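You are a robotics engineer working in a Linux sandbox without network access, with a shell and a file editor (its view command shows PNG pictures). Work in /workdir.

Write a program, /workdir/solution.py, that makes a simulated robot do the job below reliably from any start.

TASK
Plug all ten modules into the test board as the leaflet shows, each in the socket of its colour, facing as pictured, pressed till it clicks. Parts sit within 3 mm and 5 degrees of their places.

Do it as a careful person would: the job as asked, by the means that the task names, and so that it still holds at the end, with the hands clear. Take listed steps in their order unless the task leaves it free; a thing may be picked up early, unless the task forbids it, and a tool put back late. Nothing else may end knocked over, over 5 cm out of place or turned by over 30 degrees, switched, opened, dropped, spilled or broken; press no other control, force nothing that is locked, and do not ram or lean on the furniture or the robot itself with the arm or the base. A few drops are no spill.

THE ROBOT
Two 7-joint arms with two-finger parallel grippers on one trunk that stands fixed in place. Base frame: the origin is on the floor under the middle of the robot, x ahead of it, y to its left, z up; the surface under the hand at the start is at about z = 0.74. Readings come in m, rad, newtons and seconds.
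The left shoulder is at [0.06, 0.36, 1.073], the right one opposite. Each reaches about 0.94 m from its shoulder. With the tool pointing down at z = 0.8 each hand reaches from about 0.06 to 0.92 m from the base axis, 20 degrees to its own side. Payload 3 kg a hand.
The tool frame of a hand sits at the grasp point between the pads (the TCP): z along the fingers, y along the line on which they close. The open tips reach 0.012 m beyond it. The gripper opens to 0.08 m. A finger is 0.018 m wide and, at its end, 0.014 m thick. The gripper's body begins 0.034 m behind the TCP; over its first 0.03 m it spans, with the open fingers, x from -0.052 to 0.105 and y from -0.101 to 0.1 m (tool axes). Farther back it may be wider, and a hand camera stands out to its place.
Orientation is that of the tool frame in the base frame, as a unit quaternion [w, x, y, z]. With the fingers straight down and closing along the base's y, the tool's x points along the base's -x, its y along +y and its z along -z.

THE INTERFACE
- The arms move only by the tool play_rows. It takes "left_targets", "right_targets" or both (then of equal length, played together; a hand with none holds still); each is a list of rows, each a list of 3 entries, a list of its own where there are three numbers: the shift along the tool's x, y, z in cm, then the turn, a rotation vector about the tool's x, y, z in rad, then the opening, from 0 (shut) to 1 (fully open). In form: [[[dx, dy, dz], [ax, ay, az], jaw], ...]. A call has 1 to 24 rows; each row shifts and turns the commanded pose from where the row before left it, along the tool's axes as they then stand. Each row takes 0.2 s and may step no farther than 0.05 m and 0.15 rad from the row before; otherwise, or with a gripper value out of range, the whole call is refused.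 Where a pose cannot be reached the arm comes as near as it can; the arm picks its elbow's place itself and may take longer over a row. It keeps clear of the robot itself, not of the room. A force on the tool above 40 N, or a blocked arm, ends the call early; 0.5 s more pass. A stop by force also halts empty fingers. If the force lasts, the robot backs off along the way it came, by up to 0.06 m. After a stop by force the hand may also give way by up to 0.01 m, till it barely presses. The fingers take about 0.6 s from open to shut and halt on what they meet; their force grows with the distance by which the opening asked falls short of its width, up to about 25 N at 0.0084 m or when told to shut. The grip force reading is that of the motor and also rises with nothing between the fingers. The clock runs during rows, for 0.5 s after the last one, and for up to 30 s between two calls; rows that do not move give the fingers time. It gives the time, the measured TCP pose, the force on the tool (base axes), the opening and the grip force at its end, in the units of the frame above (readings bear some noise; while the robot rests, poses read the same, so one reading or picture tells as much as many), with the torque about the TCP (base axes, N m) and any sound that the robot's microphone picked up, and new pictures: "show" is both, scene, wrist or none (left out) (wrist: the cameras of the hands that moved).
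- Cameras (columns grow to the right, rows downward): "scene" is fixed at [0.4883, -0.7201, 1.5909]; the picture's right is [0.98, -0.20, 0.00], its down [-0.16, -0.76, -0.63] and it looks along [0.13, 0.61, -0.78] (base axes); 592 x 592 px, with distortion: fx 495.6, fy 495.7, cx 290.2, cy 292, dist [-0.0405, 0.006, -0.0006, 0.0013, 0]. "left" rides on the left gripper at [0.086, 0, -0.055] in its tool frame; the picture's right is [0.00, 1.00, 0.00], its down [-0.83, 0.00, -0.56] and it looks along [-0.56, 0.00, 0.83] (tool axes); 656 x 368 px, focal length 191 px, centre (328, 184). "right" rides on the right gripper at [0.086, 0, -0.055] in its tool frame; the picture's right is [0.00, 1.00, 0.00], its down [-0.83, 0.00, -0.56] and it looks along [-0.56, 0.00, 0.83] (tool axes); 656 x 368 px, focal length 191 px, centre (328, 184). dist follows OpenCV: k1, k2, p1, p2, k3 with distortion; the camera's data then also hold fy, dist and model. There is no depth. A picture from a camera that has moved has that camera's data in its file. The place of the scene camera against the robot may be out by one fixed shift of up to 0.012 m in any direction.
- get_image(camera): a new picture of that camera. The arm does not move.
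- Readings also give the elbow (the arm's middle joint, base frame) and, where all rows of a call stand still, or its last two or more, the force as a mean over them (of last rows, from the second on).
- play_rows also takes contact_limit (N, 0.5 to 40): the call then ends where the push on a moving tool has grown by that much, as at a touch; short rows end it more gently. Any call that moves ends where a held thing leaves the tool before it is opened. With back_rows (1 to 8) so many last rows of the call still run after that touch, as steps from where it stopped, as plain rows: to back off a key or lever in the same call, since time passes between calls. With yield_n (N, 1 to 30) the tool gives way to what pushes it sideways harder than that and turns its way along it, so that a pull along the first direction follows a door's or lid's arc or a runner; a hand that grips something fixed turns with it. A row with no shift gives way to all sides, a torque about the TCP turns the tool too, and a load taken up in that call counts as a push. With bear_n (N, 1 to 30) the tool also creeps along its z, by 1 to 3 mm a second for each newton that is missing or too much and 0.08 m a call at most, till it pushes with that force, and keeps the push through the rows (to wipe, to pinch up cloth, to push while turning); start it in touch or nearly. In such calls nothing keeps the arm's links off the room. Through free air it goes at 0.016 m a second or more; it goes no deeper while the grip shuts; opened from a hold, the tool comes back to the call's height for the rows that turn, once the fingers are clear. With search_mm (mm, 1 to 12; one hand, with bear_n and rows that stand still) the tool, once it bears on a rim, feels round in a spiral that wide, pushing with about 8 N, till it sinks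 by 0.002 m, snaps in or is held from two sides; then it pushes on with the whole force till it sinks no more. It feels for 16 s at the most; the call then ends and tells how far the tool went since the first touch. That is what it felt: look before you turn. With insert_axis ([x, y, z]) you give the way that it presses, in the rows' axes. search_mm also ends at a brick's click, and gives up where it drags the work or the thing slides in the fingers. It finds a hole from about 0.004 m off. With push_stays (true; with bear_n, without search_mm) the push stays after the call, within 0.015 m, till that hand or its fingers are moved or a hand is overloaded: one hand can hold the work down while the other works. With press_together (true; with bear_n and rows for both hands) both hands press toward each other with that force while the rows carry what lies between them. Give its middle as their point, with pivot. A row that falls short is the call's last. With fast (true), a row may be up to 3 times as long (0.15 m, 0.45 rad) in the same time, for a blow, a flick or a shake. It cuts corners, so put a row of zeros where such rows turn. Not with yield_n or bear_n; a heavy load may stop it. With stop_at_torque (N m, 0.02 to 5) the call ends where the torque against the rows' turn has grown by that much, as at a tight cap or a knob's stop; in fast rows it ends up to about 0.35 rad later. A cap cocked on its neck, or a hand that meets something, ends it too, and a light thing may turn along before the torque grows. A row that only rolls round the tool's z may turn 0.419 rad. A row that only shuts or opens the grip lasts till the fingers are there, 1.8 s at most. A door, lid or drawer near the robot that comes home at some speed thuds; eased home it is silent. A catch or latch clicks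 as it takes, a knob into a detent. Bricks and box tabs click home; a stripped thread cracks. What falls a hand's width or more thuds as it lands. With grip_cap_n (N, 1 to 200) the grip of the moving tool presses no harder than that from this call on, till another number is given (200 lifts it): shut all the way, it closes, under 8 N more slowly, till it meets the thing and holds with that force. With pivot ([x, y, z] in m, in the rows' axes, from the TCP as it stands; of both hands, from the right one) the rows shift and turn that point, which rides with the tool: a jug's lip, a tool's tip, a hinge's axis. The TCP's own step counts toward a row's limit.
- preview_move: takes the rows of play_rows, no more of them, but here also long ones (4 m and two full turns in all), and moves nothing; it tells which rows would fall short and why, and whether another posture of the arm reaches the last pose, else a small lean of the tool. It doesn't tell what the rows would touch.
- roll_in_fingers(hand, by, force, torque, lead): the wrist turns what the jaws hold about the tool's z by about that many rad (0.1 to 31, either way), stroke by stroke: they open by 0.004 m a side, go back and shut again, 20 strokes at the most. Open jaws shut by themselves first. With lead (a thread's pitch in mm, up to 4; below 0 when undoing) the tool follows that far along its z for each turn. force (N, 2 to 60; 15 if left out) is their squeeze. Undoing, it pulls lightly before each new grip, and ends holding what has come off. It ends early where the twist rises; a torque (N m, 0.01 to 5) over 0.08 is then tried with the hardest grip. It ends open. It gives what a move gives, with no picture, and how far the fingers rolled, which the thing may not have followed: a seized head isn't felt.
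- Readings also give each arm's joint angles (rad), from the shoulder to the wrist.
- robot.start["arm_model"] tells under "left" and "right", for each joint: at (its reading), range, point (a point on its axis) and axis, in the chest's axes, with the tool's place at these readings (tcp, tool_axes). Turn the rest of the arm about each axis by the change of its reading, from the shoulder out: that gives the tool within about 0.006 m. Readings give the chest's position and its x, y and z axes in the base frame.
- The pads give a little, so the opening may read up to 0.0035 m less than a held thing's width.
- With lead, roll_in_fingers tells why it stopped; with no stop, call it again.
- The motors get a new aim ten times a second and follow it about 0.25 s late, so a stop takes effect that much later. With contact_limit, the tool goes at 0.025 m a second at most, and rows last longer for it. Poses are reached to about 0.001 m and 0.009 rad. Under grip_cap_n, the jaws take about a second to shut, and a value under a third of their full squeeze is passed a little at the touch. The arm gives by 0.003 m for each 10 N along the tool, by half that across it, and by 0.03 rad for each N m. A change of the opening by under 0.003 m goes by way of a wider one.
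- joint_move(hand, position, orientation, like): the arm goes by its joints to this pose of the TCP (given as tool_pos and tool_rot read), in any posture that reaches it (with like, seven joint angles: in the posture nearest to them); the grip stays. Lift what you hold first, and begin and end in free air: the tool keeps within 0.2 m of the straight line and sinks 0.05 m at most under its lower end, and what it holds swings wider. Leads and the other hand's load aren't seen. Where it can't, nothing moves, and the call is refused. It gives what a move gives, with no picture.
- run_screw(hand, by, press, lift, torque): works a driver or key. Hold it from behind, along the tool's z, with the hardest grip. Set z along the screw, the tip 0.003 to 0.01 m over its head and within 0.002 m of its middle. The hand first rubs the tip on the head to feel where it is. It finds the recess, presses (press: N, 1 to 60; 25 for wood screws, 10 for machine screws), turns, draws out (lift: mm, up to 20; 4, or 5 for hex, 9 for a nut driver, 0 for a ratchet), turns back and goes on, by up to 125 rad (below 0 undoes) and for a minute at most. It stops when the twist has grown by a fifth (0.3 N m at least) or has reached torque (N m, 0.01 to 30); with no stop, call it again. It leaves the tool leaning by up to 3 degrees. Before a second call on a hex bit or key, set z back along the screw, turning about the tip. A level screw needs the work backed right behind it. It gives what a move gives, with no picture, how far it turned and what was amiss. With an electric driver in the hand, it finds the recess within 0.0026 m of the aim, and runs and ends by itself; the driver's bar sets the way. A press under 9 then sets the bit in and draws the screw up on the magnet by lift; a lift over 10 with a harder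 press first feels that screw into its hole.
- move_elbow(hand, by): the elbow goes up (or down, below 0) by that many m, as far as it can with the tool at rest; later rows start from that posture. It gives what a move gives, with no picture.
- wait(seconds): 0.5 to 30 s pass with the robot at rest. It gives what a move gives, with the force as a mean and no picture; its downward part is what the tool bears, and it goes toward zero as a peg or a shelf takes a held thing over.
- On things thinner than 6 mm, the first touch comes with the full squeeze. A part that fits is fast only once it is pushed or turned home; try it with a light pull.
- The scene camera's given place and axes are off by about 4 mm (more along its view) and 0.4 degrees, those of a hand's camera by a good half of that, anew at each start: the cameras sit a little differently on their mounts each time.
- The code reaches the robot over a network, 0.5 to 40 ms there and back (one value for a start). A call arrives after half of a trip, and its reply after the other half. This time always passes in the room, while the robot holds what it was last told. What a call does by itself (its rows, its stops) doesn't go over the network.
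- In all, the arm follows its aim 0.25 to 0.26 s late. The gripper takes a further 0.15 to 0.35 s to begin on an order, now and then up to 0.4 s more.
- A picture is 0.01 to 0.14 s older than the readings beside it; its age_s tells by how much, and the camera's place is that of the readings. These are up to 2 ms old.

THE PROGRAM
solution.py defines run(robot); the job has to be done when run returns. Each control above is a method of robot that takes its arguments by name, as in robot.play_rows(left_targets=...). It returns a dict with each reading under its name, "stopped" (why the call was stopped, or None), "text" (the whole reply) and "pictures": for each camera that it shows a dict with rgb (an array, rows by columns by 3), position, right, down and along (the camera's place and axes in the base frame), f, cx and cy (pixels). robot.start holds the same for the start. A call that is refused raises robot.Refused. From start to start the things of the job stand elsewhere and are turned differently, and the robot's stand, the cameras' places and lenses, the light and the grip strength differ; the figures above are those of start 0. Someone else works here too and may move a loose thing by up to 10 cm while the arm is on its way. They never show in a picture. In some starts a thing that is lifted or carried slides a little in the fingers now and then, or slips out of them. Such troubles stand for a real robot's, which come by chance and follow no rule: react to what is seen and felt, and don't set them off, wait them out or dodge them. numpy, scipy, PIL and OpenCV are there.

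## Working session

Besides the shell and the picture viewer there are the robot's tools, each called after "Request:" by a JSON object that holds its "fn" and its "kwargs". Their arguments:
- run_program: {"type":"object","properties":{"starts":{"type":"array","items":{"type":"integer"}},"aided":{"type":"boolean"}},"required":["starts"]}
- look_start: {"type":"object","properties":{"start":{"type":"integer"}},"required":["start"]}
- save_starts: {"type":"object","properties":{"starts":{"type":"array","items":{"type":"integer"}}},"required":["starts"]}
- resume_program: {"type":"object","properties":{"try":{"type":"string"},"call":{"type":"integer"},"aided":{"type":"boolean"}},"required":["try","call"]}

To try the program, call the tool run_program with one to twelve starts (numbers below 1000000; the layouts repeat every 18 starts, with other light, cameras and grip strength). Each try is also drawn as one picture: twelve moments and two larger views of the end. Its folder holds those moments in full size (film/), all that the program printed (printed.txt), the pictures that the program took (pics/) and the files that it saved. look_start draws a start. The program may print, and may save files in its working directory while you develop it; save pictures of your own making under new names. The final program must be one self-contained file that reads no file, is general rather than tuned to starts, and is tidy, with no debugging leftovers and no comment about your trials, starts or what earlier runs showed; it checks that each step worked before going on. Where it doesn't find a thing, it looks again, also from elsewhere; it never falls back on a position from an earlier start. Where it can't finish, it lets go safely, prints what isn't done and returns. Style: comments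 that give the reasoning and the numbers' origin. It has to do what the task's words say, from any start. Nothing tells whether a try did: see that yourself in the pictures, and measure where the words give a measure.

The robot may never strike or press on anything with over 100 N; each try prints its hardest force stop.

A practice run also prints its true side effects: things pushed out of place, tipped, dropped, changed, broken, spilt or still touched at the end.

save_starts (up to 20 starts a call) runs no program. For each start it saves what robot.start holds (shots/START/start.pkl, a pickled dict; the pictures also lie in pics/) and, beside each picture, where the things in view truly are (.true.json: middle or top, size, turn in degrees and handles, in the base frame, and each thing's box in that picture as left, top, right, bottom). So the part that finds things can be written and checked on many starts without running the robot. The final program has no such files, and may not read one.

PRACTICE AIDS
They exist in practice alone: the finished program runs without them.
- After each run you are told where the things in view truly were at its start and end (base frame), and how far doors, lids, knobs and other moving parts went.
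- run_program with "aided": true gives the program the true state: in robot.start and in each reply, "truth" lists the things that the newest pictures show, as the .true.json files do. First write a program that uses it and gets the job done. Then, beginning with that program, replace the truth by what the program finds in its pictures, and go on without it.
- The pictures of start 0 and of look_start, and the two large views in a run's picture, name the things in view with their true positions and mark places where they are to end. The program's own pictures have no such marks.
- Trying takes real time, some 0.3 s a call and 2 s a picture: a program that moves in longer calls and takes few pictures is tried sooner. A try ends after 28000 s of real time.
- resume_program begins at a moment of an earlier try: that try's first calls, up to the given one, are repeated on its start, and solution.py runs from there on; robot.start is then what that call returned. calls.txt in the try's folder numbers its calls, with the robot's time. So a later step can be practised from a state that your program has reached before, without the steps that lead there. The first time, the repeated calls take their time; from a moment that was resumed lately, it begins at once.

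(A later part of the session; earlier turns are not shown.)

View /workdir/runs/002_start1/pics/000_scene.png

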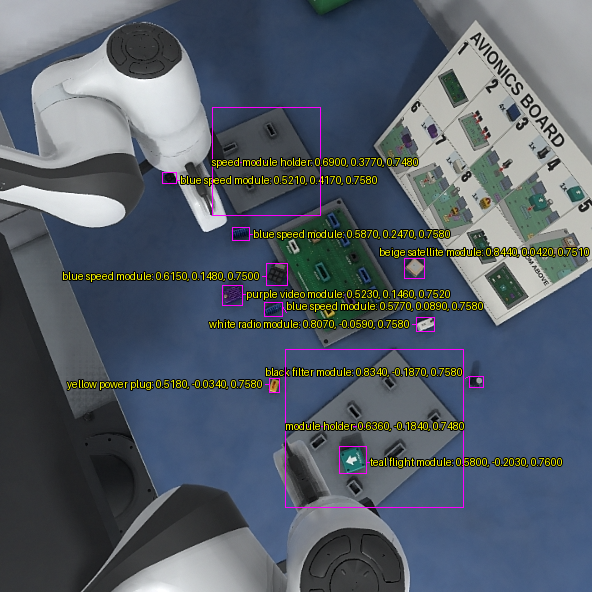

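```bash
cd /workdir; cat > tab.py <<'E'
import json,pickle,numpy as np
for s in range(18):
    d=pickle.load(open(f'shots/{s}/start.pkl','rb'))
    th={}
    for c in ('scene','left','right'):
        for t in json.load(open(f'shots/{s}/pics/000_{c}.true.json'))['things']:
            th[(t['name'],tuple(t['centre']))]=t
    p=d['pictures']
    print('==',s,'scene',p['scene']['position'],p['scene']['along'],p['scene']['f'],p['scene']['rgb'].shape,'wrist f',p['left']['f'],p['right']['f'],p['left']['rgb'].shape,'L',d['left_tool_pos'],'R',d['right_tool_pos'],'chest',d['chest position'])
    for t in th.values(): print('   ',t['name'][:22].ljust(22),t['centre'],t['size'],t['yaw'],t['tilt'],t['foot_top_z'],{k:v for k,v in t.items() if k not in('name','centre','size','yaw','tilt','foot_top_z','box')} or '')
E
python3 tab.py
python3 - <<'E'
from PIL import Image
for k in range(2):
    im=Image.new('RGB',(592*3,592*3))
    for i in range(9):
        im.paste(Image.open(f'/workdir/shots/{k*9+i}/pics/000_scene.png'),((i%3)*592,(i//3)*592))
    im.save(f'/workdir/m{k}.png')
E
```

```text
== 0 scene [ 0.4883 -0.7201  1.5909] [ 0.128   0.6149 -0.7782] 495.6 (592, 592, 3) wrist f 191.3 191.3 (368, 656, 3) L [0.5876, 0.1558, 0.9979] R [0.618, -0.2892, 1.0033] chest [-0.0001, -0.0, 1.073]
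    blue speed module      [0.754, 0.345, 0.758] [0.03, 0.012, 0.036] 143.0 0 [0.74, 0.776] 
    blue speed module      [0.51, -0.053, 0.758] [0.03, 0.012, 0.036] 80.0 0 [0.74, 0.776] 
    blue speed module      [0.55, -0.118, 0.758] [0.03, 0.012, 0.036] -43.0 0 [0.74, 0.776] 
    blue speed module      [0.85, -0.015, 0.746] [0.03, 0.012, 0.036] 99.0 90 [0.74, 0.752] 
    teal flight module     [0.582, -0.19, 0.754] [0.036, 0.036, 0.028] 22.0 0 [0.74, 0.768] 
    beige satellite module [0.808, -0.035, 0.753] [0.026, 0.026, 0.022] -61.0 90 [0.74, 0.766] 
    white radio module     [0.618, -0.125, 0.758] [0.028, 0.014, 0.037] -90.0 0 [0.74, 0.777] 
    purple video module    [0.594, -0.51, 0.752] [0.032, 0.022, 0.024] -25.0 0 [0.74, 0.764] 
    black filter module    [0.913, -0.347, 0.758] [0.016, 0.014, 0.036] 171.0 0 [0.74, 0.776] 
    yellow power plug      [0.821, -0.163, 0.75] [0.021, 0.012, 0.036] 175.0 90 [0.74, 0.761] 
    speed module holder    [0.69, 0.177, 0.748] [0.175, 0.18, 0.016] -90.0 0 [0.74, 0.756] 
    module holder          [0.715, -0.36, 0.748] [0.18, 0.25, 0.016] -90.0 0 [0.74, 0.756] 
== 1 scene [ 0.4979 -0.1528  1.749 ] [ 0.1242  0.2463 -0.9612] 571.8 (592, 592, 3) wrist f 191.3 191.3 (368, 656, 3) L [0.5346, 0.2527, 1.0045] R [0.4926, -0.2409, 1.0705] chest [0.0001, -0.0, 1.073]
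    blue speed module      [0.577, 0.089, 0.758] [0.03, 0.012, 0.036] -2.0 0 [0.74, 0.776] 
    blue speed module      [0.521, 0.417, 0.758] [0.03, 0.012, 0.036] -165.0 0 [0.74, 0.776] 
    blue speed module      [0.587, 0.247, 0.758] [0.03, 0.012, 0.036] -13.0 0 [0.74, 0.776] 
    blue speed module      [0.615, 0.148, 0.75] [0.03, 0.012, 0.036] -50.0 97 [0.74, 0.76] 
    teal flight module     [0.58, -0.203, 0.76] [0.036, 0.036, 0.028] 82.0 0 [0.746, 0.774] 
    beige satellite module [0.844, 0.042, 0.751] [0.026, 0.026, 0.022] -160.0 0 [0.74, 0.762] 
    white radio module     [0.807, -0.059, 0.758] [0.028, 0.014, 0.037] -4.0 0 [0.74, 0.777] 
    purple video module    [0.523, 0.146, 0.752] [0.032, 0.022, 0.024] 175.0 0 [0.74, 0.764] 
    black filter module    [0.834, -0.187, 0.758] [0.016, 0.014, 0.036] 137.0 0 [0.74, 0.776] 
    yellow power plug      [0.518, -0.034, 0.758] [0.021, 0.012, 0.036] -135.0 0 [0.74, 0.776] 
    speed module holder    [0.69, 0.377, 0.748] [0.175, 0.18, 0.016] -90.0 0 [0.74, 0.756] 
    module holder          [0.636, -0.184, 0.748] [0.18, 0.25, 0.016] -78.0 0 [0.74, 0.756] 
== 2 scene [ 0.3557 -0.7477  1.5373] [ 0.1728  0.6979 -0.695 ] 593.8 (592, 592, 3) wrist f 191.3 191.3 (368, 656, 3) L [0.617, 0.2795, 1.0455] R [0.5927, -0.189, 1.0714] chest [0.0001, 0.0, 1.0728]
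    blue speed module      [0.43, 0.139, 0.746] [0.03, 0.012, 0.036] -7.0 90 [0.74, 0.752] 
    blue speed module      [0.522, 0.098, 0.758] [0.03, 0.012, 0.036] 175.0 0 [0.74, 0.776] 
    blue speed module      [0.441, 0.319, 0.764] [0.03, 0.012, 0.036] 91.0 0 [0.746, 0.782] 
    blue speed module      [0.82, -0.046, 0.758] [0.03, 0.012, 0.036] -146.0 0 [0.74, 0.776] 
    teal flight module     [0.791, 0.033, 0.754] [0.036, 0.036, 0.028] -174.0 0 [0.74, 0.768] 
    beige satellite module [0.726, -0.286, 0.757] [0.026, 0.026, 0.022] 52.0 0 [0.746, 0.768] 
    white radio module     [0.502, -0.037, 0.758] [0.028, 0.014, 0.037] 87.0 0 [0.74, 0.777] 
    purple video module    [0.672, -0.106, 0.758] [0.032, 0.022, 0.024] 69.0 4 [0.745, 0.772] 
    black filter module    [0.697, -0.205, 0.764] [0.016, 0.014, 0.036] 45.0 0 [0.746, 0.782] 
    yellow power plug      [0.748, -0.416, 0.746] [0.021, 0.012, 0.036] -8.0 90 [0.74, 0.752] 
    speed module holder    [0.518, 0.252, 0.748] [0.175, 0.18, 0.016] -93.0 0 [0.74, 0.756] 
    module holder          [0.672, -0.292, 0.748] [0.18, 0.25, 0.016] -95.0 0 [0.74, 0.756] 
== 3 scene [ 0.1488 -0.7383  1.0957] [ 0.4154  0.8677 -0.2729] 557.5 (592, 592, 3) wrist f 191.3 191.3 (368, 656, 3) L [0.5275, 0.229, 1.0464] R [0.5838, -0.257, 1.0492] chest [-0.0, 0.0001, 1.0731]
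    blue speed module      [0.753, 0.267, 0.758] [0.03, 0.012, 0.036] 129.0 0 [0.74, 0.776] 
    blue speed module      [0.534, 0.103, 0.758] [0.03, 0.012, 0.036] 178.0 0 [0.74, 0.776] 
    blue speed module      [0.456, 0.182, 0.758] [0.03, 0.012, 0.036] 150.0 0 [0.74, 0.776] 
    blue speed module      [0.445, -0.013, 0.758] [0.03, 0.012, 0.036] -27.0 0 [0.74, 0.776] 
    teal flight module     [0.68, -0.247, 0.76] [0.036, 0.036, 0.028] -176.0 0 [0.746, 0.774] 
    beige satellite module [0.712, -0.15, 0.751] [0.026, 0.026, 0.022] 176.0 0 [0.74, 0.762] 
    white radio module     [0.787, -0.116, 0.758] [0.028, 0.014, 0.037] -28.0 0 [0.74, 0.777] 
    purple video module    [0.567, -0.074, 0.755] [0.032, 0.022, 0.024] 157.0 48 [0.735, 0.774] 
    black filter module    [0.759, -0.082, 0.748] [0.016, 0.014, 0.036] -22.0 94 [0.738, 0.757] 
    yellow power plug      [0.565, -0.282, 0.764] [0.021, 0.012, 0.036] 177.0 0 [0.746, 0.782] 
    module holder          [0.626, -0.302, 0.748] [0.18, 0.25, 0.016] -101.0 0 [0.74, 0.756] 
    speed module holder    [0.64, 0.277, 0.748] [0.175, 0.18, 0.016] -90.0 0 [0.74, 0.756] 
== 4 scene [0.5551 0.1153 1.8011] [ 0.0769 -0.1136 -0.9906] 464.5 (592, 592, 3) wrist f 191.3 191.3 (368, 656, 3) L [0.5984, 0.2401, 1.0204] R [0.4527, -0.2788, 1.0362] chest [-0.0002, -0.0002, 1.0729]
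    blue speed module      [0.758, 0.38, 0.764] [0.03, 0.012, 0.036] 139.0 0 [0.746, 0.782] 
    blue speed module      [0.789, 0.264, 0.764] [0.03, 0.012, 0.036] -169.0 0 [0.746, 0.782] 
    blue speed module      [0.566, 0.089, 0.758] [0.03, 0.012, 0.036] -141.0 0 [0.74, 0.776] 
    blue speed module      [0.626, -0.009, 0.758] [0.03, 0.012, 0.036] -153.0 0 [0.74, 0.776] 
    teal flight module     [0.696, -0.416, 0.757] [0.036, 0.036, 0.028] -89.0 27 [0.733, 0.781] 
    beige satellite module [0.612, -0.084, 0.751] [0.026, 0.026, 0.022] -38.0 0 [0.74, 0.762] 
    white radio module     [0.585, -0.286, 0.758] [0.028, 0.014, 0.037] -120.0 0 [0.74, 0.777] 
    purple video module    [0.842, -0.145, 0.752] [0.032, 0.022, 0.024] 33.0 0 [0.74, 0.764] 
    black filter module    [0.561, -0.088, 0.758] [0.016, 0.014, 0.036] -152.0 0 [0.74, 0.776] 
    yellow power plug      [0.856, -0.297, 0.764] [0.021, 0.012, 0.036] 111.0 0 [0.746, 0.782] 
    speed module holder    [0.752, 0.317, 0.748] [0.175, 0.18, 0.016] -74.0 0 [0.74, 0.756] 
    module holder          [0.757, -0.301, 0.748] [0.18, 0.25, 0.016] -81.0 0 [0.74, 0.756] 
== 5 scene [0.4199 0.3391 1.7555] [ 0.1626 -0.2123 -0.9636] 544.9 (592, 592, 3) wrist f 191.3 191.3 (368, 656, 3) L [0.581, 0.337, 0.9905] R [0.6705, -0.1762, 1.0496] chest [0.0, 0.0, 1.073]
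    blue speed module      [0.647, 0.459, 0.758] [0.03, 0.012, 0.036] 70.0 0 [0.74, 0.776] 
    blue speed module      [0.825, 0.38, 0.758] [0.03, 0.012, 0.036] 179.0 0 [0.74, 0.776] 
    blue speed module      [0.681, 0.412, 0.764] [0.03, 0.012, 0.036] -152.0 0 [0.746, 0.782] 
    blue speed module      [0.779, 0.227, 0.758] [0.03, 0.012, 0.036] -122.0 0 [0.74, 0.776] 
    teal flight module     [0.596, -0.083, 0.758] [0.036, 0.036, 0.028] -28.0 90 [0.74, 0.776] 
    beige satellite module [0.832, -0.216, 0.751] [0.026, 0.026, 0.022] 79.0 0 [0.74, 0.762] 
    white radio module     [0.809, -0.074, 0.758] [0.028, 0.014, 0.037] -28.0 0 [0.74, 0.777] 
    purple video module    [0.509, 0.092, 0.752] [0.032, 0.022, 0.024] 55.0 0 [0.74, 0.764] 
    black filter module    [0.484, -0.328, 0.758] [0.016, 0.014, 0.036] -136.0 0 [0.74, 0.776] 
    yellow power plug      [0.469, -0.081, 0.758] [0.021, 0.012, 0.036] 68.0 0 [0.74, 0.776] 
    speed module holder    [0.64, 0.327, 0.748] [0.175, 0.18, 0.016] -90.0 0 [0.74, 0.756] 
    module holder          [0.665, -0.21, 0.748] [0.18, 0.25, 0.016] -90.0 0 [0.74, 0.756] 
== 6 scene [ 0.1524 -0.7966  1.6057] [ 0.3979  0.6842 -0.6112] 770.6 (592, 592, 3) wrist f 191.3 191.3 (368, 656, 3) L [0.5984, 0.248, 1.0548] R [0.5201, -0.127, 1.0176] chest [0.0001, -0.0001, 1.073]
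    blue speed module      [0.704, 0.397, 0.758] [0.03, 0.012, 0.036] 177.0 0 [0.74, 0.776] 
    blue speed module      [0.513, -0.066, 0.758] [0.03, 0.012, 0.036] 82.0 0 [0.74, 0.776] 
    blue speed module      [0.807, -0.004, 0.758] [0.03, 0.012, 0.036] -114.0 0 [0.74, 0.776] 
    blue speed module      [0.547, 0.286, 0.764] [0.03, 0.012, 0.036] -121.0 0 [0.746, 0.782] 
    teal flight module     [0.662, -0.199, 0.76] [0.036, 0.036, 0.028] -103.0 29 [0.739, 0.781] 
    beige satellite module [0.641, -0.058, 0.757] [0.026, 0.026, 0.022] 71.0 0 [0.746, 0.768] 
    white radio module     [0.459, 0.133, 0.758] [0.028, 0.014, 0.037] 39.0 0 [0.74, 0.777] 
    purple video module    [0.729, -0.059, 0.758] [0.032, 0.022, 0.024] -141.0 0 [0.746, 0.77] 
    black filter module    [0.811, -0.052, 0.758] [0.016, 0.014, 0.036] 89.0 0 [0.74, 0.776] 
    yellow power plug      [0.53, 0.006, 0.758] [0.021, 0.012, 0.036] 110.0 0 [0.74, 0.776] 
    module holder          [0.615, -0.239, 0.748] [0.18, 0.25, 0.016] -86.0 0 [0.74, 0.756] 
    speed module holder    [0.555, 0.291, 0.748] [0.175, 0.18, 0.016] -92.0 0 [0.74, 0.756] 
    leaflet                [0.952, 0.103, 0.873] [0.42, 0.193, 0.265] -87.0 0 [0.74, 1.005] 
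== 7 scene [ 0.4521 -0.7963  1.3942] [ 0.107   0.7667 -0.633 ] 520.1 (592, 592, 3) wrist f 191.3 191.3 (368, 656, 3) L [0.6559, 0.1251, 1.0632] R [0.5081, -0.4314, 1.0843] chest [-0.0001, 0.0001, 1.0731]
    blue speed module      [0.448, -0.022, 0.758] [0.03, 0.012, 0.036] 103.0 0 [0.74, 0.776] 
    blue speed module      [0.822, -0.096, 0.758] [0.03, 0.012, 0.036] 84.0 0 [0.74, 0.776] 
    blue speed module      [0.505, 0.023, 0.758] [0.03, 0.012, 0.036] 38.0 0 [0.74, 0.776] 
    blue speed module      [0.458, 0.229, 0.758] [0.03, 0.012, 0.036] 91.0 0 [0.74, 0.776] 
    teal flight module     [0.507, -0.334, 0.754] [0.036, 0.036, 0.028] 23.0 0 [0.74, 0.768] 
    beige satellite module [0.828, -0.148, 0.751] [0.026, 0.026, 0.022] -54.0 0 [0.74, 0.762] 
    white radio module     [0.709, 0.044, 0.749] [0.028, 0.014, 0.037] 7.0 112 [0.735, 0.763] 
    purple video module    [0.534, -0.174, 0.752] [0.032, 0.022, 0.024] -153.0 0 [0.74, 0.764] 
    black filter module    [0.61, -0.398, 0.764] [0.016, 0.014, 0.036] -84.0 0 [0.746, 0.782] 
    yellow power plug      [0.794, -0.245, 0.758] [0.021, 0.012, 0.036] -87.0 0 [0.74, 0.776] 
    speed module holder    [0.64, 0.177, 0.748] [0.175, 0.18, 0.016] -90.0 0 [0.74, 0.756] 
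    module holder          [0.666, -0.363, 0.748] [0.18, 0.25, 0.016] -89.0 0 [0.74, 0.756] 
    leaflet                [0.982, -0.027, 0.873] [0.42, 0.193, 0.265] -86.0 0 [0.74, 1.005] 
== 8 scene [ 0.4358 -0.0706  1.8026] [ 0.1856  0.1691 -0.968 ] 474.3 (592, 592, 3) wrist f 191.3 191.3 (368, 656, 3) L [0.5554, 0.2716, 1.0298] R [0.5769, -0.2587, 1.0326] chest [-0.0, 0.0, 1.073]
    blue speed module      [0.657, 0.344, 0.764] [0.03, 0.012, 0.036] 178.0 0 [0.746, 0.782] 
    blue speed module      [0.8, 0.381, 0.758] [0.03, 0.012, 0.036] -2.0 0 [0.74, 0.776] 
    blue speed module      [0.48, 0.261, 0.758] [0.03, 0.012, 0.036] -161.0 0 [0.74, 0.776] 
    blue speed module      [0.795, 0.101, 0.758] [0.03, 0.012, 0.036] 54.0 0 [0.74, 0.776] 
    teal flight module     [0.677, -0.215, 0.76] [0.036, 0.036, 0.028] -15.0 0 [0.746, 0.774] 
    beige satellite module [0.678, 0.172, 0.756] [0.026, 0.026, 0.022] 136.0 38 [0.74, 0.773] 
    white radio module     [0.752, -0.281, 0.764] [0.028, 0.014, 0.037] 141.0 0 [0.746, 0.783] 
    purple video module    [0.513, -0.019, 0.752] [0.032, 0.022, 0.024] 162.0 0 [0.74, 0.764] 
    black filter module    [0.533, -0.197, 0.764] [0.016, 0.014, 0.036] 30.0 0 [0.746, 0.782] 
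    yellow power plug      [0.738, -0.114, 0.764] [0.021, 0.012, 0.036] 54.0 0 [0.746, 0.782] 
    module holder          [0.645, -0.214, 0.748] [0.18, 0.25, 0.016] -79.0 0 [0.74, 0.756] 
    speed module holder    [0.639, 0.322, 0.748] [0.175, 0.18, 0.016] -95.0 0 [0.74, 0.756] 
== 9 scene [ 0.6112 -0.4719  1.5441] [ 0.061   0.6039 -0.7947] 556.9 (592, 592, 3) wrist f 191.3 191.3 (368, 656, 3) L [0.526, 0.2302, 1.0221] R [0.5326, -0.2027, 0.9873] chest [-0.0001, -0.0, 1.0732]
    blue speed module      [0.592, 0.189, 0.758] [0.03, 0.012, 0.036] 41.0 0 [0.74, 0.776] 
    blue speed module      [0.826, 0.176, 0.758] [0.03, 0.012, 0.036] 85.0 0 [0.74, 0.776] 
    blue speed module      [0.805, 0.336, 0.758] [0.03, 0.012, 0.036] -166.0 0 [0.74, 0.776] 
    blue speed module      [0.652, 0.478, 0.758] [0.03, 0.012, 0.036] -12.0 0 [0.74, 0.776] 
    teal flight module     [0.667, -0.091, 0.754] [0.036, 0.036, 0.028] 178.0 0 [0.74, 0.768] 
    beige satellite module [0.571, 0.001, 0.751] [0.026, 0.026, 0.022] -41.0 0 [0.74, 0.762] 
    white radio module     [0.855, 0.104, 0.758] [0.028, 0.014, 0.037] -125.0 0 [0.74, 0.777] 
    purple video module    [0.834, -0.042, 0.752] [0.032, 0.022, 0.024] -9.0 0 [0.74, 0.764] 
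    black filter module    [0.724, -0.23, 0.754] [0.016, 0.014, 0.036] 74.0 94 [0.744, 0.763] 
    yellow power plug      [0.773, -0.198, 0.764] [0.021, 0.012, 0.036] 171.0 0 [0.746, 0.782] 
    module holder          [0.737, -0.242, 0.748] [0.18, 0.25, 0.016] -102.0 0 [0.74, 0.756] 
    speed module holder    [0.69, 0.327, 0.748] [0.175, 0.18, 0.016] -90.0 0 [0.74, 0.756] 
== 10 scene [ 0.3227 -0.97    1.7753] [ 0.1952  0.7041 -0.6827] 687.0 (592, 592, 3) wrist f 191.3 191.3 (368, 656, 3) L [0.5782, 0.1685, 1.0235] R [0.5992, -0.331, 0.9989] chest [0.0, -0.0001, 1.073]
    blue speed module      [0.733, 0.17, 0.764] [0.03, 0.012, 0.036] -34.0 0 [0.746, 0.782] 
    blue speed module      [0.851, -0.034, 0.758] [0.03, 0.012, 0.036] -57.0 0 [0.74, 0.776] 
    blue speed module      [0.823, 0.354, 0.758] [0.03, 0.012, 0.036] -88.0 0 [0.74, 0.776] 
    blue speed module      [0.833, 0.017, 0.758] [0.03, 0.012, 0.036] 33.0 0 [0.74, 0.776] 
    teal flight module     [0.424, -0.267, 0.754] [0.036, 0.036, 0.028] -114.0 0 [0.74, 0.768] 
    beige satellite module [0.631, -0.081, 0.757] [0.026, 0.026, 0.022] -173.0 6 [0.745, 0.77] 
    white radio module     [0.633, -0.413, 0.758] [0.028, 0.014, 0.037] -107.0 0 [0.74, 0.777] 
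    purple video module    [0.927, -0.323, 0.752] [0.032, 0.022, 0.024] -132.0 0 [0.74, 0.764] 
    black filter module    [0.608, -0.147, 0.747] [0.016, 0.014, 0.036] -46.0 91 [0.739, 0.754] 
    yellow power plug      [0.753, -0.219, 0.752] [0.021, 0.012, 0.036] -83.0 90 [0.746, 0.758] 
    module holder          [0.713, -0.271, 0.748] [0.18, 0.25, 0.016] -89.0 0 [0.74, 0.756] 
    speed module holder    [0.728, 0.194, 0.748] [0.175, 0.18, 0.016] -86.0 0 [0.74, 0.756] 
== 11 scene [-0.0021 -0.8344  1.5399] [ 0.5057  0.6945 -0.5118] 770.6 (592, 592, 3) wrist f 191.3 191.3 (368, 656, 3) L [0.5798, 0.3256, 0.9922] R [0.6027, -0.1001, 1.0767] chest [0.0, 0.0, 1.0732]
    blue speed module      [0.766, 0.186, 0.746] [0.03, 0.012, 0.036] 75.0 90 [0.74, 0.752] 
    blue speed module      [0.795, 0.3, 0.758] [0.03, 0.012, 0.036] 144.0 0 [0.74, 0.776] 
    blue speed module      [0.786, 0.369, 0.758] [0.03, 0.012, 0.036] -109.0 0 [0.74, 0.776] 
    blue speed module      [0.506, 0.357, 0.758] [0.03, 0.012, 0.036] 90.0 0 [0.74, 0.776] 
    teal flight module     [0.478, 0.028, 0.754] [0.036, 0.036, 0.028] 130.0 0 [0.74, 0.768] 
    beige satellite module [0.375, 0.041, 0.751] [0.026, 0.026, 0.022] -47.0 0 [0.74, 0.762] 
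    white radio module     [0.567, 0.153, 0.758] [0.028, 0.014, 0.037] -133.0 0 [0.74, 0.777] 
    purple video module    [0.553, 0.021, 0.752] [0.032, 0.022, 0.024] -72.0 0 [0.74, 0.764] 
    black filter module    [0.741, -0.22, 0.764] [0.016, 0.014, 0.036] 88.0 0 [0.746, 0.782] 
    yellow power plug      [0.478, 0.15, 0.758] [0.021, 0.012, 0.036] -77.0 0 [0.74, 0.776] 
    speed module holder    [0.64, 0.377, 0.748] [0.175, 0.18, 0.016] -90.0 0 [0.74, 0.756] 
    module holder          [0.694, -0.19, 0.748] [0.18, 0.25, 0.016] -88.0 0 [0.74, 0.756] 
    leaflet                [0.945, 0.218, 0.873] [0.42, 0.193, 0.265] -89.0 0 [0.74, 1.005] 
== 12 scene [0.2288 0.1478 2.0821] [ 0.2596 -0.2356 -0.9365] 645.7 (592, 592, 3) wrist f 191.3 191.3 (368, 656, 3) L [0.5238, 0.1046, 1.0138] R [0.5235, -0.3686, 1.0218] chest [-0.0002, -0.0, 1.073]
    blue speed module      [0.811, 0.014, 0.758] [0.03, 0.012, 0.036] 133.0 0 [0.74, 0.776] 
    blue speed module      [0.451, -0.05, 0.758] [0.03, 0.012, 0.036] 59.0 0 [0.74, 0.776] 
    blue speed module      [0.751, 0.193, 0.764] [0.03, 0.012, 0.036] 145.0 0 [0.746, 0.782] 
    blue speed module      [0.607, 0.127, 0.758] [0.03, 0.012, 0.036] 110.0 0 [0.74, 0.776] 
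    teal flight module     [0.523, -0.211, 0.754] [0.036, 0.036, 0.028] 124.0 0 [0.74, 0.768] 
    beige satellite module [0.407, -0.212, 0.751] [0.026, 0.026, 0.022] 89.0 0 [0.74, 0.762] 
    white radio module     [0.483, -0.427, 0.758] [0.028, 0.014, 0.037] 141.0 0 [0.74, 0.777] 
    purple video module    [0.637, -0.172, 0.754] [0.032, 0.022, 0.024] -108.0 34 [0.733, 0.775] 
    black filter module    [0.667, -0.296, 0.764] [0.016, 0.014, 0.036] 141.0 0 [0.746, 0.782] 
    yellow power plug      [0.495, -0.298, 0.758] [0.021, 0.012, 0.036] 123.0 0 [0.74, 0.776] 
    module holder          [0.697, -0.311, 0.748] [0.18, 0.25, 0.016] -86.0 0 [0.74, 0.756] 
    speed module holder    [0.679, 0.258, 0.748] [0.175, 0.18, 0.016] -92.0 0 [0.74, 0.756] 
== 13 scene [ 0.4885 -0.7973  1.4389] [ 0.13    0.7637 -0.6324] 536.1 (592, 592, 3) wrist f 191.3 191.3 (368, 656, 3) L [0.5323, 0.1068, 1.0285] R [0.5476, -0.3265, 1.0747] chest [-0.0, 0.0001, 1.0729]
    blue speed module      [0.594, -0.079, 0.758] [0.03, 0.012, 0.036] 57.0 0 [0.74, 0.776] 
    blue speed module      [0.858, -0.078, 0.758] [0.03, 0.012, 0.036] -118.0 0 [0.74, 0.776] 
    blue speed module      [0.86, 0.087, 0.758] [0.03, 0.012, 0.036] 111.0 0 [0.74, 0.776] 
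    blue speed module      [0.479, 0.042, 0.758] [0.03, 0.012, 0.036] 23.0 0 [0.74, 0.776] 
    teal flight module     [0.526, -0.176, 0.754] [0.036, 0.036, 0.028] -86.0 0 [0.74, 0.768] 
    beige satellite module [0.735, -0.357, 0.757] [0.026, 0.026, 0.022] 58.0 0 [0.746, 0.768] 
    white radio module     [0.643, -0.256, 0.758] [0.028, 0.014, 0.037] -139.0 0 [0.74, 0.777] 
    purple video module    [0.862, -0.291, 0.752] [0.032, 0.022, 0.024] -95.0 0 [0.74, 0.764] 
    black filter module    [0.801, -0.097, 0.751] [0.016, 0.014, 0.036] -89.0 105 [0.739, 0.762] 
    yellow power plug      [0.632, -0.082, 0.765] [0.021, 0.012, 0.036] -173.0 8 [0.745, 0.784] 
    speed module holder    [0.69, 0.177, 0.748] [0.175, 0.18, 0.016] -90.0 0 [0.74, 0.756] 
    module holder          [0.69, -0.4, 0.748] [0.18, 0.25, 0.016] -101.0 0 [0.74, 0.756] 
== 14 scene [ 0.2186 -0.6132  1.9189] [ 0.4098  0.4321 -0.8034] 770.6 (592, 592, 3) wrist f 191.3 191.3 (368, 656, 3) L [0.5878, 0.1602, 1.0709] R [0.4583, -0.2764, 1.0758] chest [0.0001, 0.0001, 1.0729]
    blue speed module      [0.831, 0.178, 0.758] [0.03, 0.012, 0.036] 55.0 0 [0.74, 0.776] 
    blue speed module      [0.607, 0.396, 0.764] [0.03, 0.012, 0.036] 159.0 0 [0.746, 0.782] 
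    blue speed module      [0.872, 0.276, 0.758] [0.03, 0.012, 0.036] -113.0 0 [0.74, 0.776] 
    blue speed module      [0.576, -0.061, 0.758] [0.03, 0.012, 0.036] 135.0 0 [0.74, 0.776] 
    teal flight module     [0.791, -0.381, 0.754] [0.036, 0.036, 0.028] -163.0 0 [0.74, 0.768] 
    beige satellite module [0.81, -0.029, 0.751] [0.026, 0.026, 0.022] 136.0 0 [0.74, 0.762] 
    white radio module     [0.853, -0.383, 0.758] [0.028, 0.014, 0.037] 4.0 0 [0.74, 0.777] 
    purple video module    [0.725, -0.434, 0.752] [0.032, 0.022, 0.024] 102.0 0 [0.74, 0.764] 
    black filter module    [0.646, -0.231, 0.764] [0.016, 0.014, 0.036] 30.0 0 [0.746, 0.782] 
    yellow power plug      [0.85, -0.105, 0.758] [0.021, 0.012, 0.036] 112.0 0 [0.74, 0.776] 
    speed module holder    [0.645, 0.281, 0.748] [0.175, 0.18, 0.016] -119.0 0 [0.74, 0.756] 
    module holder          [0.693, -0.244, 0.748] [0.18, 0.25, 0.016] -83.0 0 [0.74, 0.756] 
== 15 scene [ 0.4007 -0.8936  1.2292] [ 0.2829  0.8309 -0.4791] 511.0 (592, 592, 3) wrist f 191.3 191.3 (368, 656, 3) L [0.5681, 0.1242, 1.0264] R [0.5807, -0.339, 1.073] chest [0.0001, -0.0002, 1.0729]
    blue speed module      [0.796, 0.005, 0.758] [0.03, 0.012, 0.036] -37.0 0 [0.74, 0.776] 
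    blue speed module      [0.665, 0.067, 0.746] [0.03, 0.012, 0.036] -163.0 90 [0.74, 0.752] 
    blue speed module      [0.614, 0.311, 0.758] [0.03, 0.012, 0.036] 178.0 0 [0.74, 0.776] 
    blue speed module      [0.687, 0.178, 0.764] [0.03, 0.012, 0.036] -171.0 0 [0.746, 0.782] 
    teal flight module     [0.566, -0.161, 0.757] [0.036, 0.036, 0.028] -159.0 16 [0.737, 0.777] 
    beige satellite module [0.773, -0.265, 0.751] [0.026, 0.026, 0.022] -45.0 0 [0.74, 0.762] 
    white radio module     [0.89, -0.374, 0.758] [0.028, 0.014, 0.037] 95.0 0 [0.74, 0.777] 
    purple video module    [0.716, -0.343, 0.758] [0.032, 0.022, 0.024] -92.0 0 [0.746, 0.77] 
    black filter module    [0.679, -0.299, 0.766] [0.016, 0.014, 0.036] 83.0 0 [0.748, 0.784] 
    yellow power plug      [0.585, -0.484, 0.758] [0.021, 0.012, 0.036] -80.0 0 [0.74, 0.776] 
    speed module holder    [0.64, 0.177, 0.748] [0.175, 0.18, 0.016] -90.0 0 [0.74, 0.756] 
    module holder          [0.598, -0.34, 0.748] [0.18, 0.25, 0.016] -97.0 0 [0.74, 0.756] 
== 16 scene [ 0.358  -0.7487  1.4355] [ 0.2597  0.739  -0.6217] 439.5 (592, 592, 3) wrist f 191.3 191.3 (368, 656, 3) L [0.5089, 0.2281, 1.0646] R [0.4946, -0.2076, 1.0684] chest [0.0001, 0.0001, 1.0731]
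    blue speed module      [0.701, 0.308, 0.764] [0.03, 0.012, 0.036] -92.0 0 [0.746, 0.782] 
    blue speed module      [0.433, 0.179, 0.758] [0.03, 0.012, 0.036] 22.0 0 [0.74, 0.776] 
    blue speed module      [0.543, 0.265, 0.758] [0.03, 0.012, 0.036] 95.0 0 [0.74, 0.776] 
    blue speed module      [0.54, 0.173, 0.758] [0.03, 0.012, 0.036] 92.0 0 [0.74, 0.776] 
    teal flight module     [0.438, -0.134, 0.754] [0.036, 0.036, 0.028] 121.0 0 [0.74, 0.768] 
    beige satellite module [0.405, -0.23, 0.751] [0.026, 0.026, 0.022] -51.0 0 [0.74, 0.762] 
    white radio module     [0.945, -0.271, 0.758] [0.028, 0.014, 0.037] -13.0 0 [0.74, 0.777] 
    purple video module    [0.724, -0.134, 0.752] [0.032, 0.022, 0.024] -168.0 180 [0.74, 0.764] 
    black filter module    [0.681, -0.352, 0.764] [0.016, 0.014, 0.036] 66.0 0 [0.746, 0.782] 
    yellow power plug      [0.514, -0.049, 0.758] [0.021, 0.012, 0.036] -12.0 0 [0.74, 0.776] 
    speed module holder    [0.704, 0.256, 0.748] [0.175, 0.18, 0.016] -77.0 0 [0.74, 0.756] 
    module holder          [0.674, -0.277, 0.748] [0.18, 0.25, 0.016] -91.0 0 [0.74, 0.756] 
== 17 scene [-0.077  -1.0081  1.3221] [ 0.5427  0.7615 -0.3544] 770.6 (592, 592, 3) wrist f 191.3 191.3 (368, 656, 3) L [0.5618, 0.3363, 1.0449] R [0.6409, -0.1874, 0.9978] chest [-0.0001, -0.0001, 1.0732]
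    blue speed module      [0.585, 0.488, 0.758] [0.03, 0.012, 0.036] -19.0 0 [0.74, 0.776] 
    blue speed module      [0.773, 0.089, 0.758] [0.03, 0.012, 0.036] -139.0 0 [0.74, 0.776] 
    blue speed module      [0.715, 0.408, 0.764] [0.03, 0.012, 0.036] 136.0 0 [0.746, 0.782] 
    blue speed module      [0.554, 0.232, 0.758] [0.03, 0.012, 0.036] 150.0 0 [0.74, 0.776] 
    teal flight module     [0.66, -0.173, 0.76] [0.036, 0.036, 0.028] -64.0 0 [0.746, 0.774] 
    beige satellite module [0.648, -0.385, 0.751] [0.026, 0.026, 0.022] -54.0 0 [0.74, 0.762] 
    white radio module     [0.603, -0.051, 0.764] [0.028, 0.014, 0.037] 0.0 0 [0.746, 0.783] 
    purple video module    [0.875, -0.245, 0.752] [0.032, 0.022, 0.024] 123.0 0 [0.74, 0.764] 
    black filter module    [0.751, -0.177, 0.764] [0.016, 0.014, 0.036] 49.0 0 [0.746, 0.782] 
    yellow power plug      [0.439, -0.045, 0.758] [0.021, 0.012, 0.036] 135.0 0 [0.74, 0.776] 
    module holder          [0.628, -0.194, 0.748] [0.18, 0.25, 0.016] -88.0 0 [0.74, 0.756] 
    speed module holder    [0.693, 0.322, 0.748] [0.175, 0.18, 0.016] -89.0 0 [0.74, 0.756] 
    leaflet                [0.962, 0.045, 0.873] [0.42, 0.193, 0.265] -93.0 0 [0.74, 1.005] 
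```

View /workdir/m0.png

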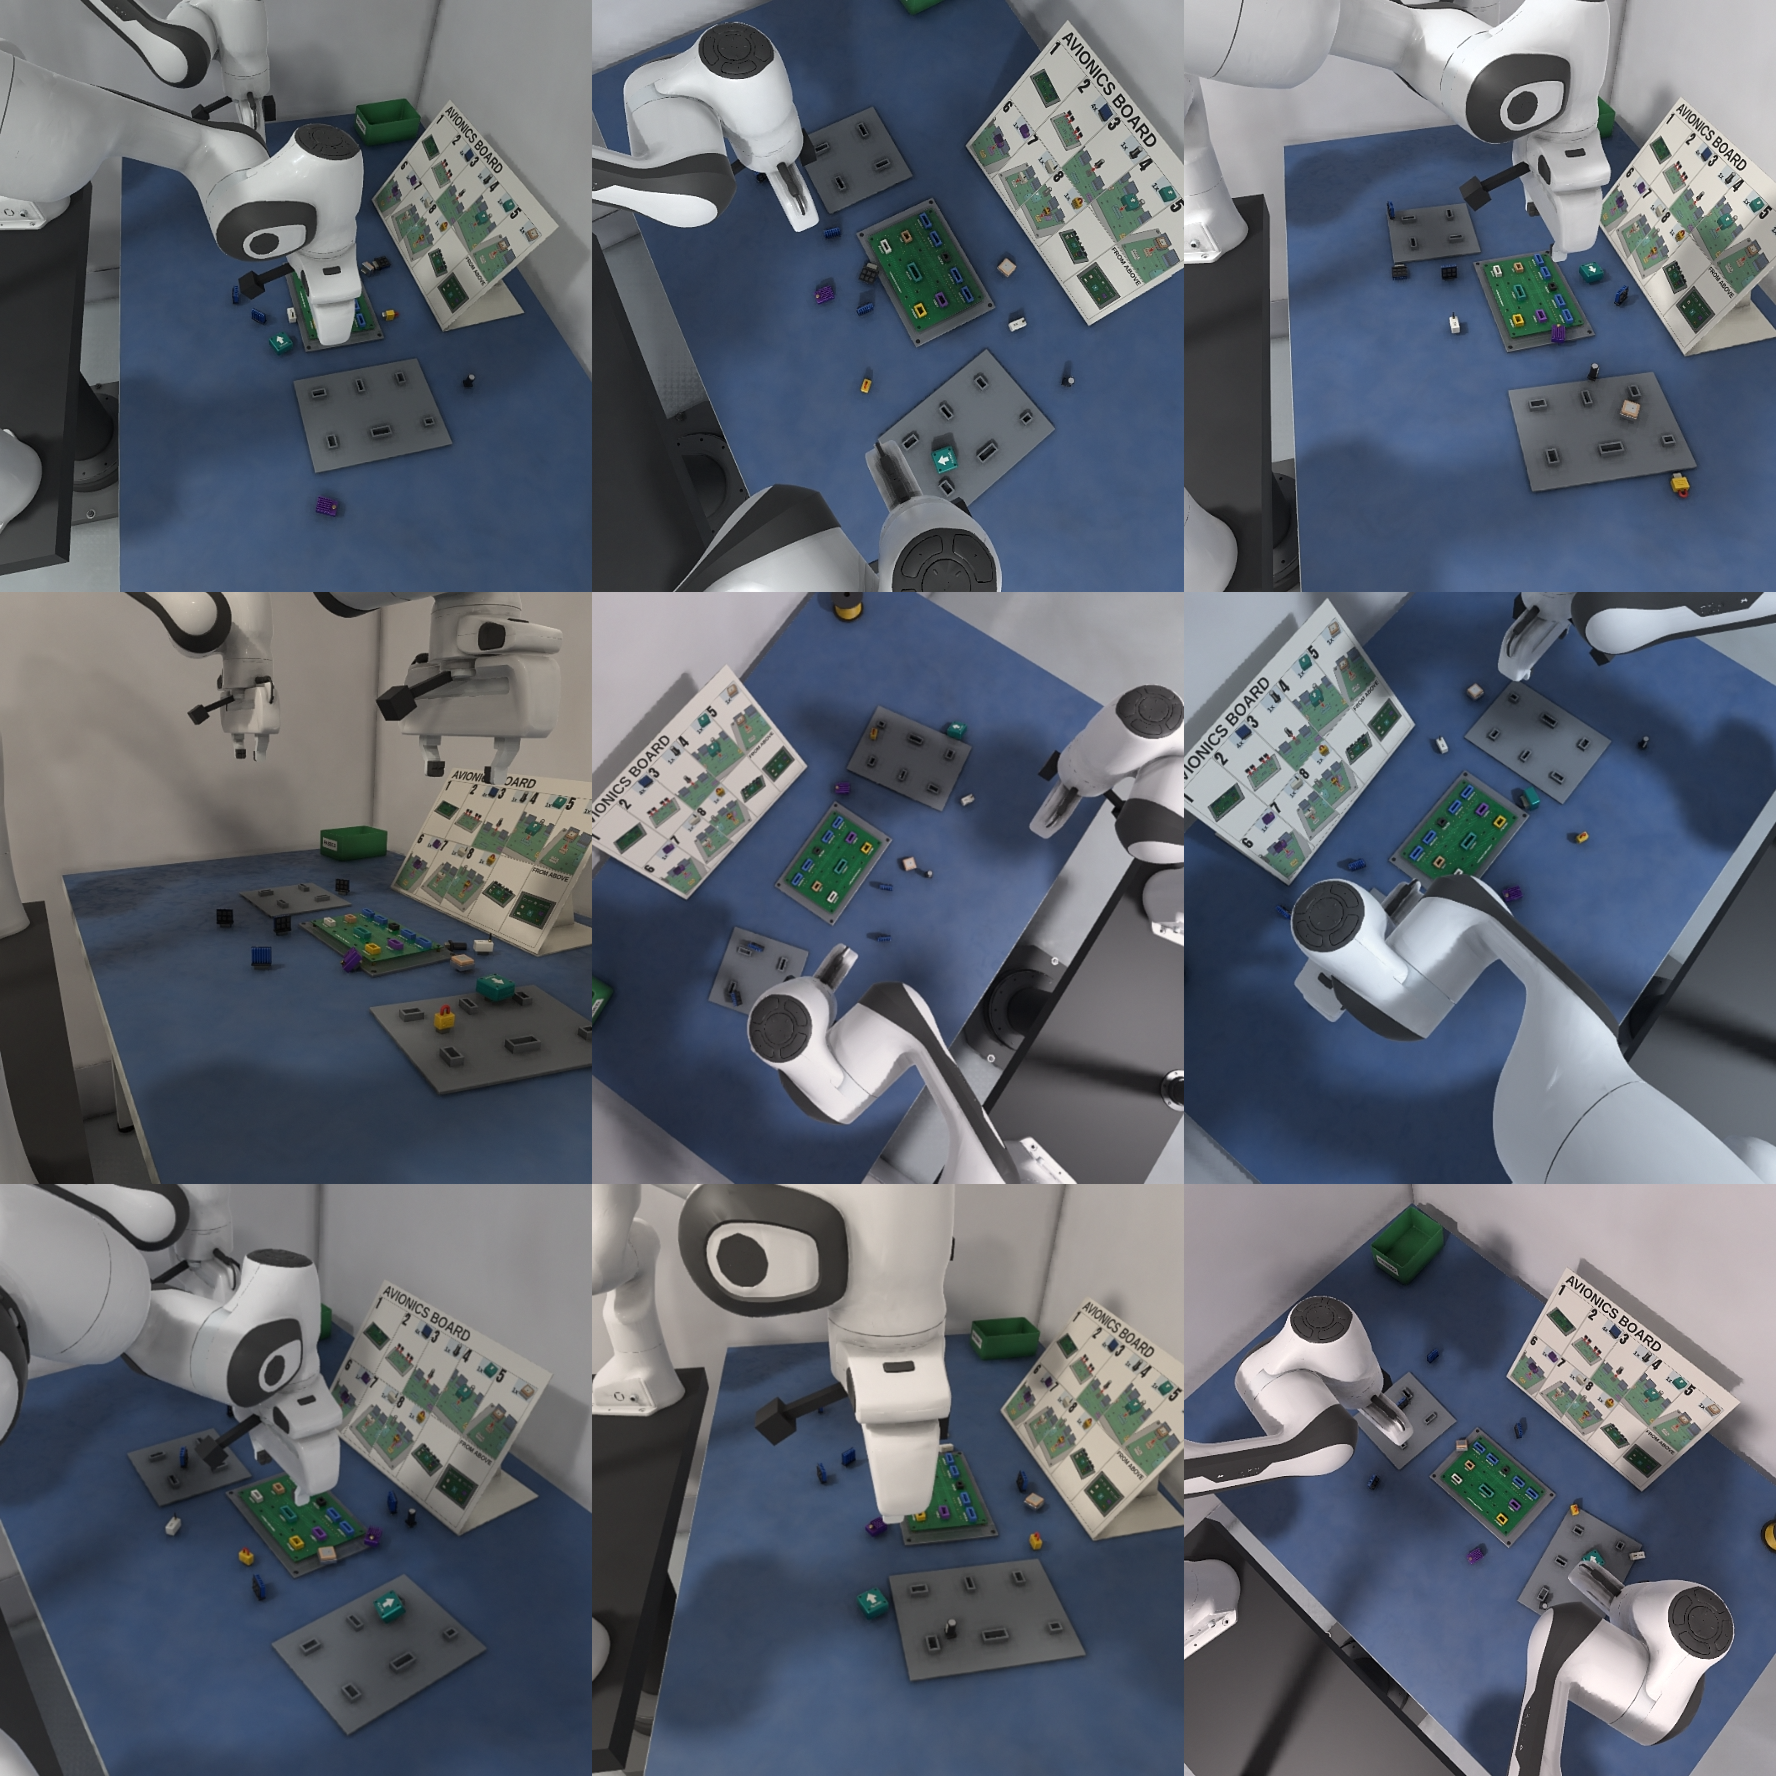

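View /workdir/m1.png

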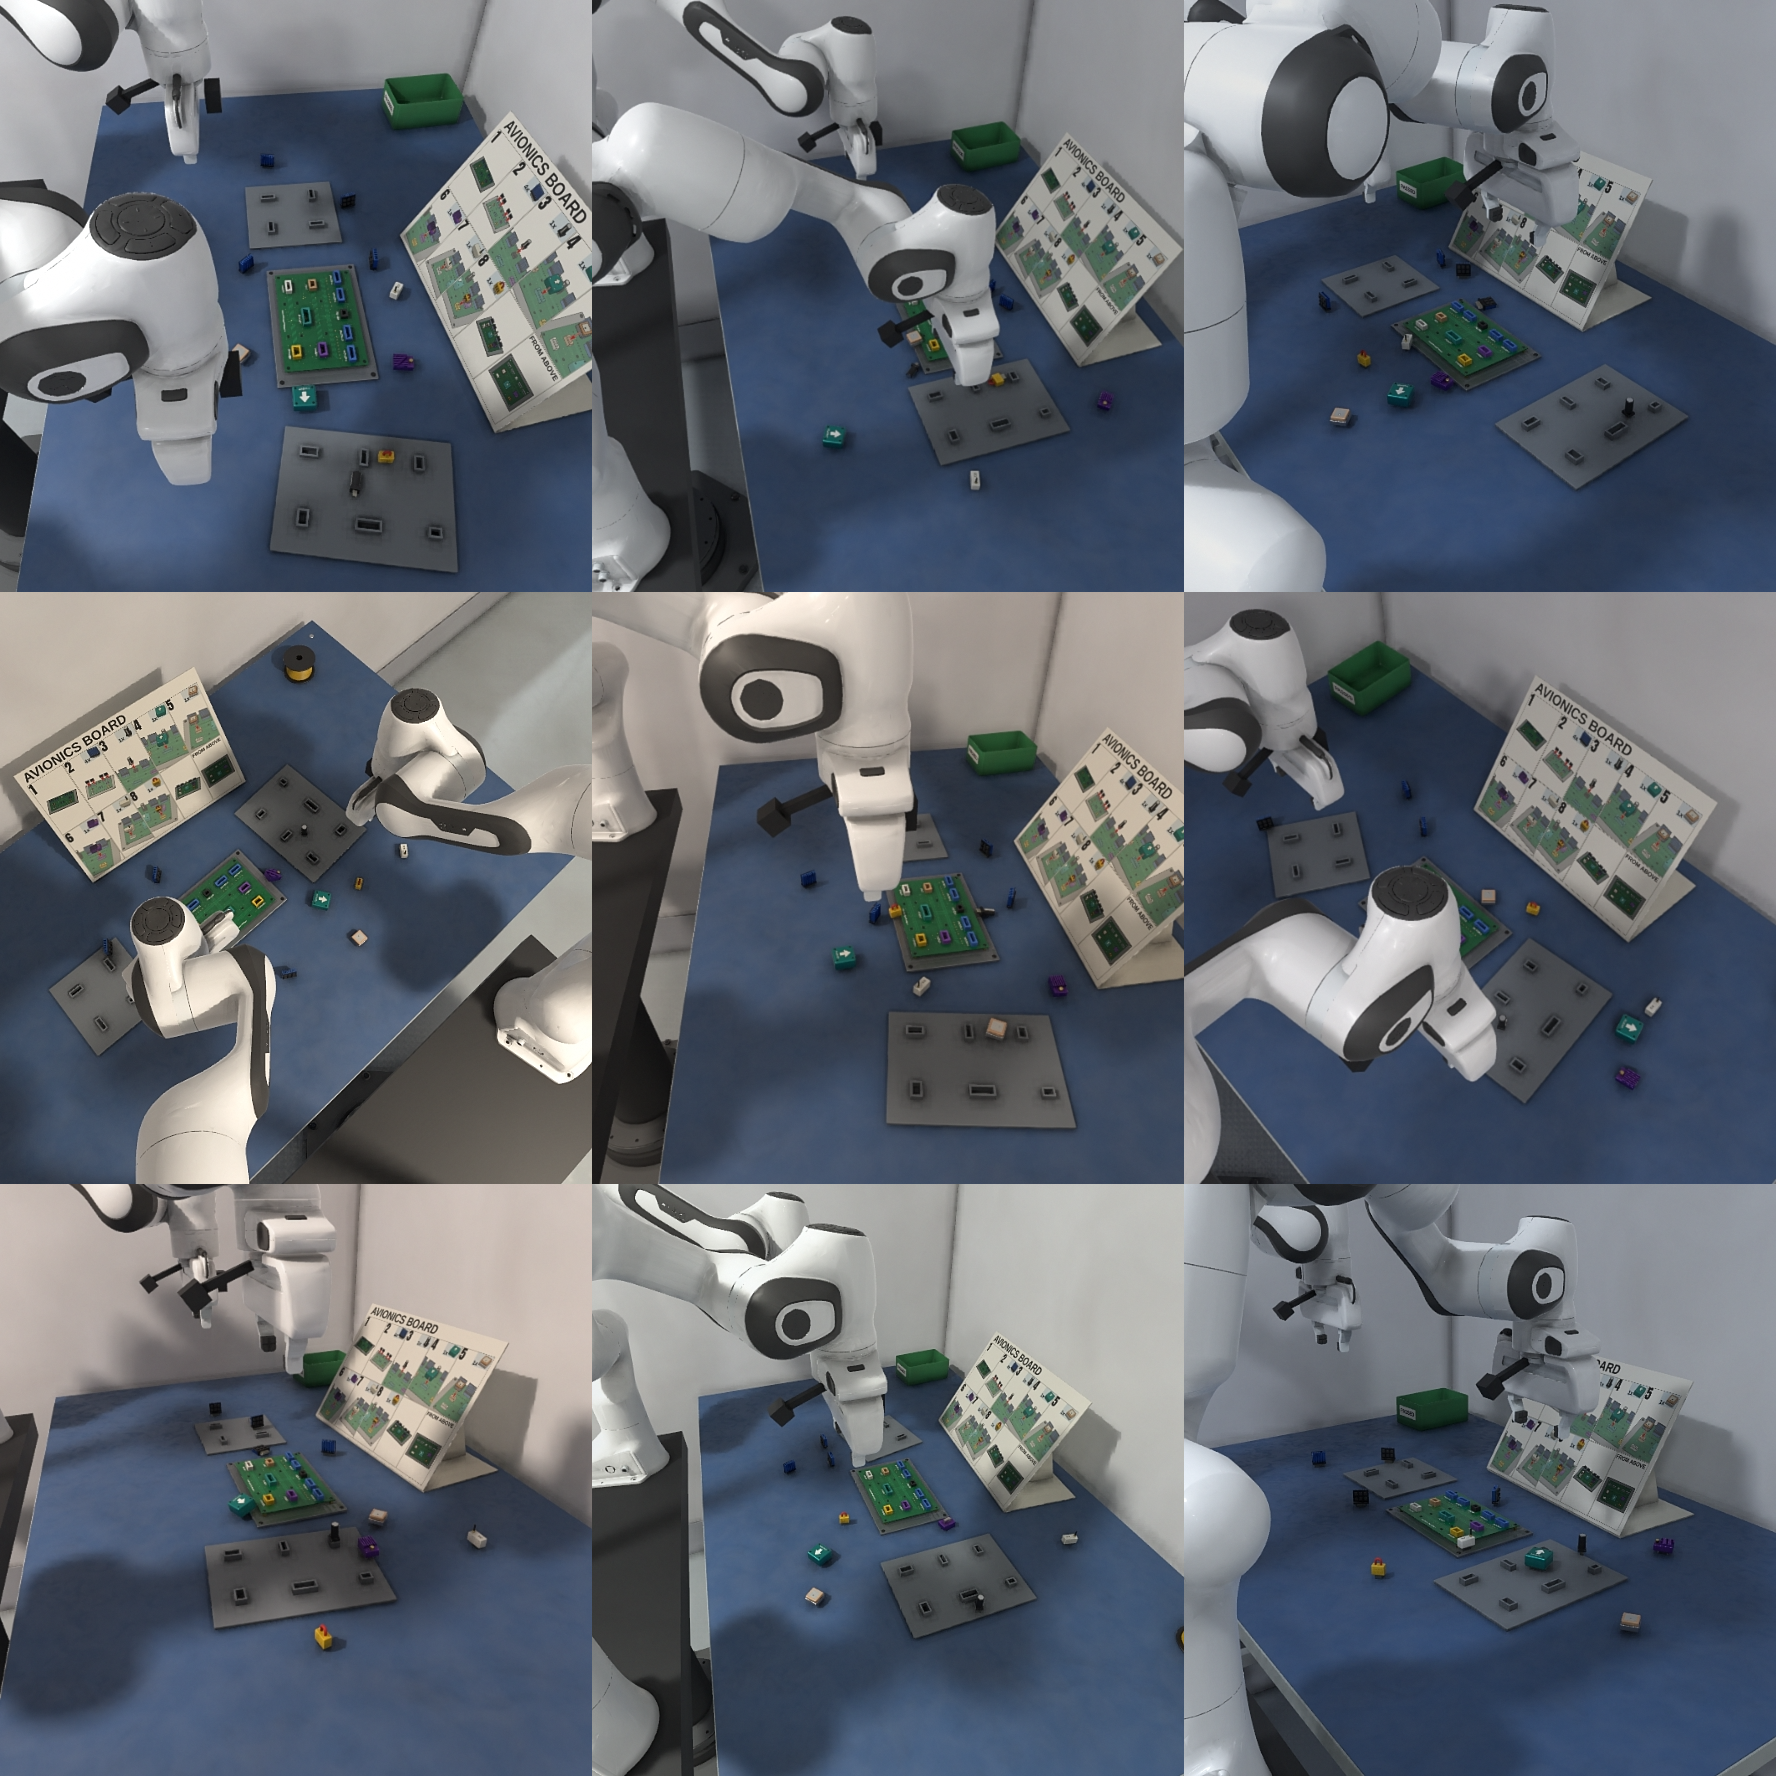

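Request:
{"fn": "save_starts", "kwargs": {"starts": [18,19,20,21,36,37,1000,5003]}}

```text
shots/18: start.pkl, pics/000_scene.true.json, pics/000_right.true.json, pics/000_left.true.json
shots/19: start.pkl, pics/000_scene.true.json, pics/000_right.true.json, pics/000_left.true.json
shots/20: start.pkl, pics/000_scene.true.json, pics/000_right.true.json, pics/000_left.true.json
shots/21: start.pkl, pics/000_scene.true.json, pics/000_right.true.json, pics/000_left.true.json
shots/36: start.pkl, pics/000_scene.true.json, pics/000_right.true.json, pics/000_left.true.json
shots/37: start.pkl, pics/000_scene.true.json, pics/000_right.true.json, pics/000_left.true.json
shots/1000: start.pkl, pics/000_scene.true.json, pics/000_right.true.json, pics/000_left.true.json
shots/5003: start.pkl, pics/000_scene.true.json, pics/000_right.true.json, pics/000_left.true.json
```

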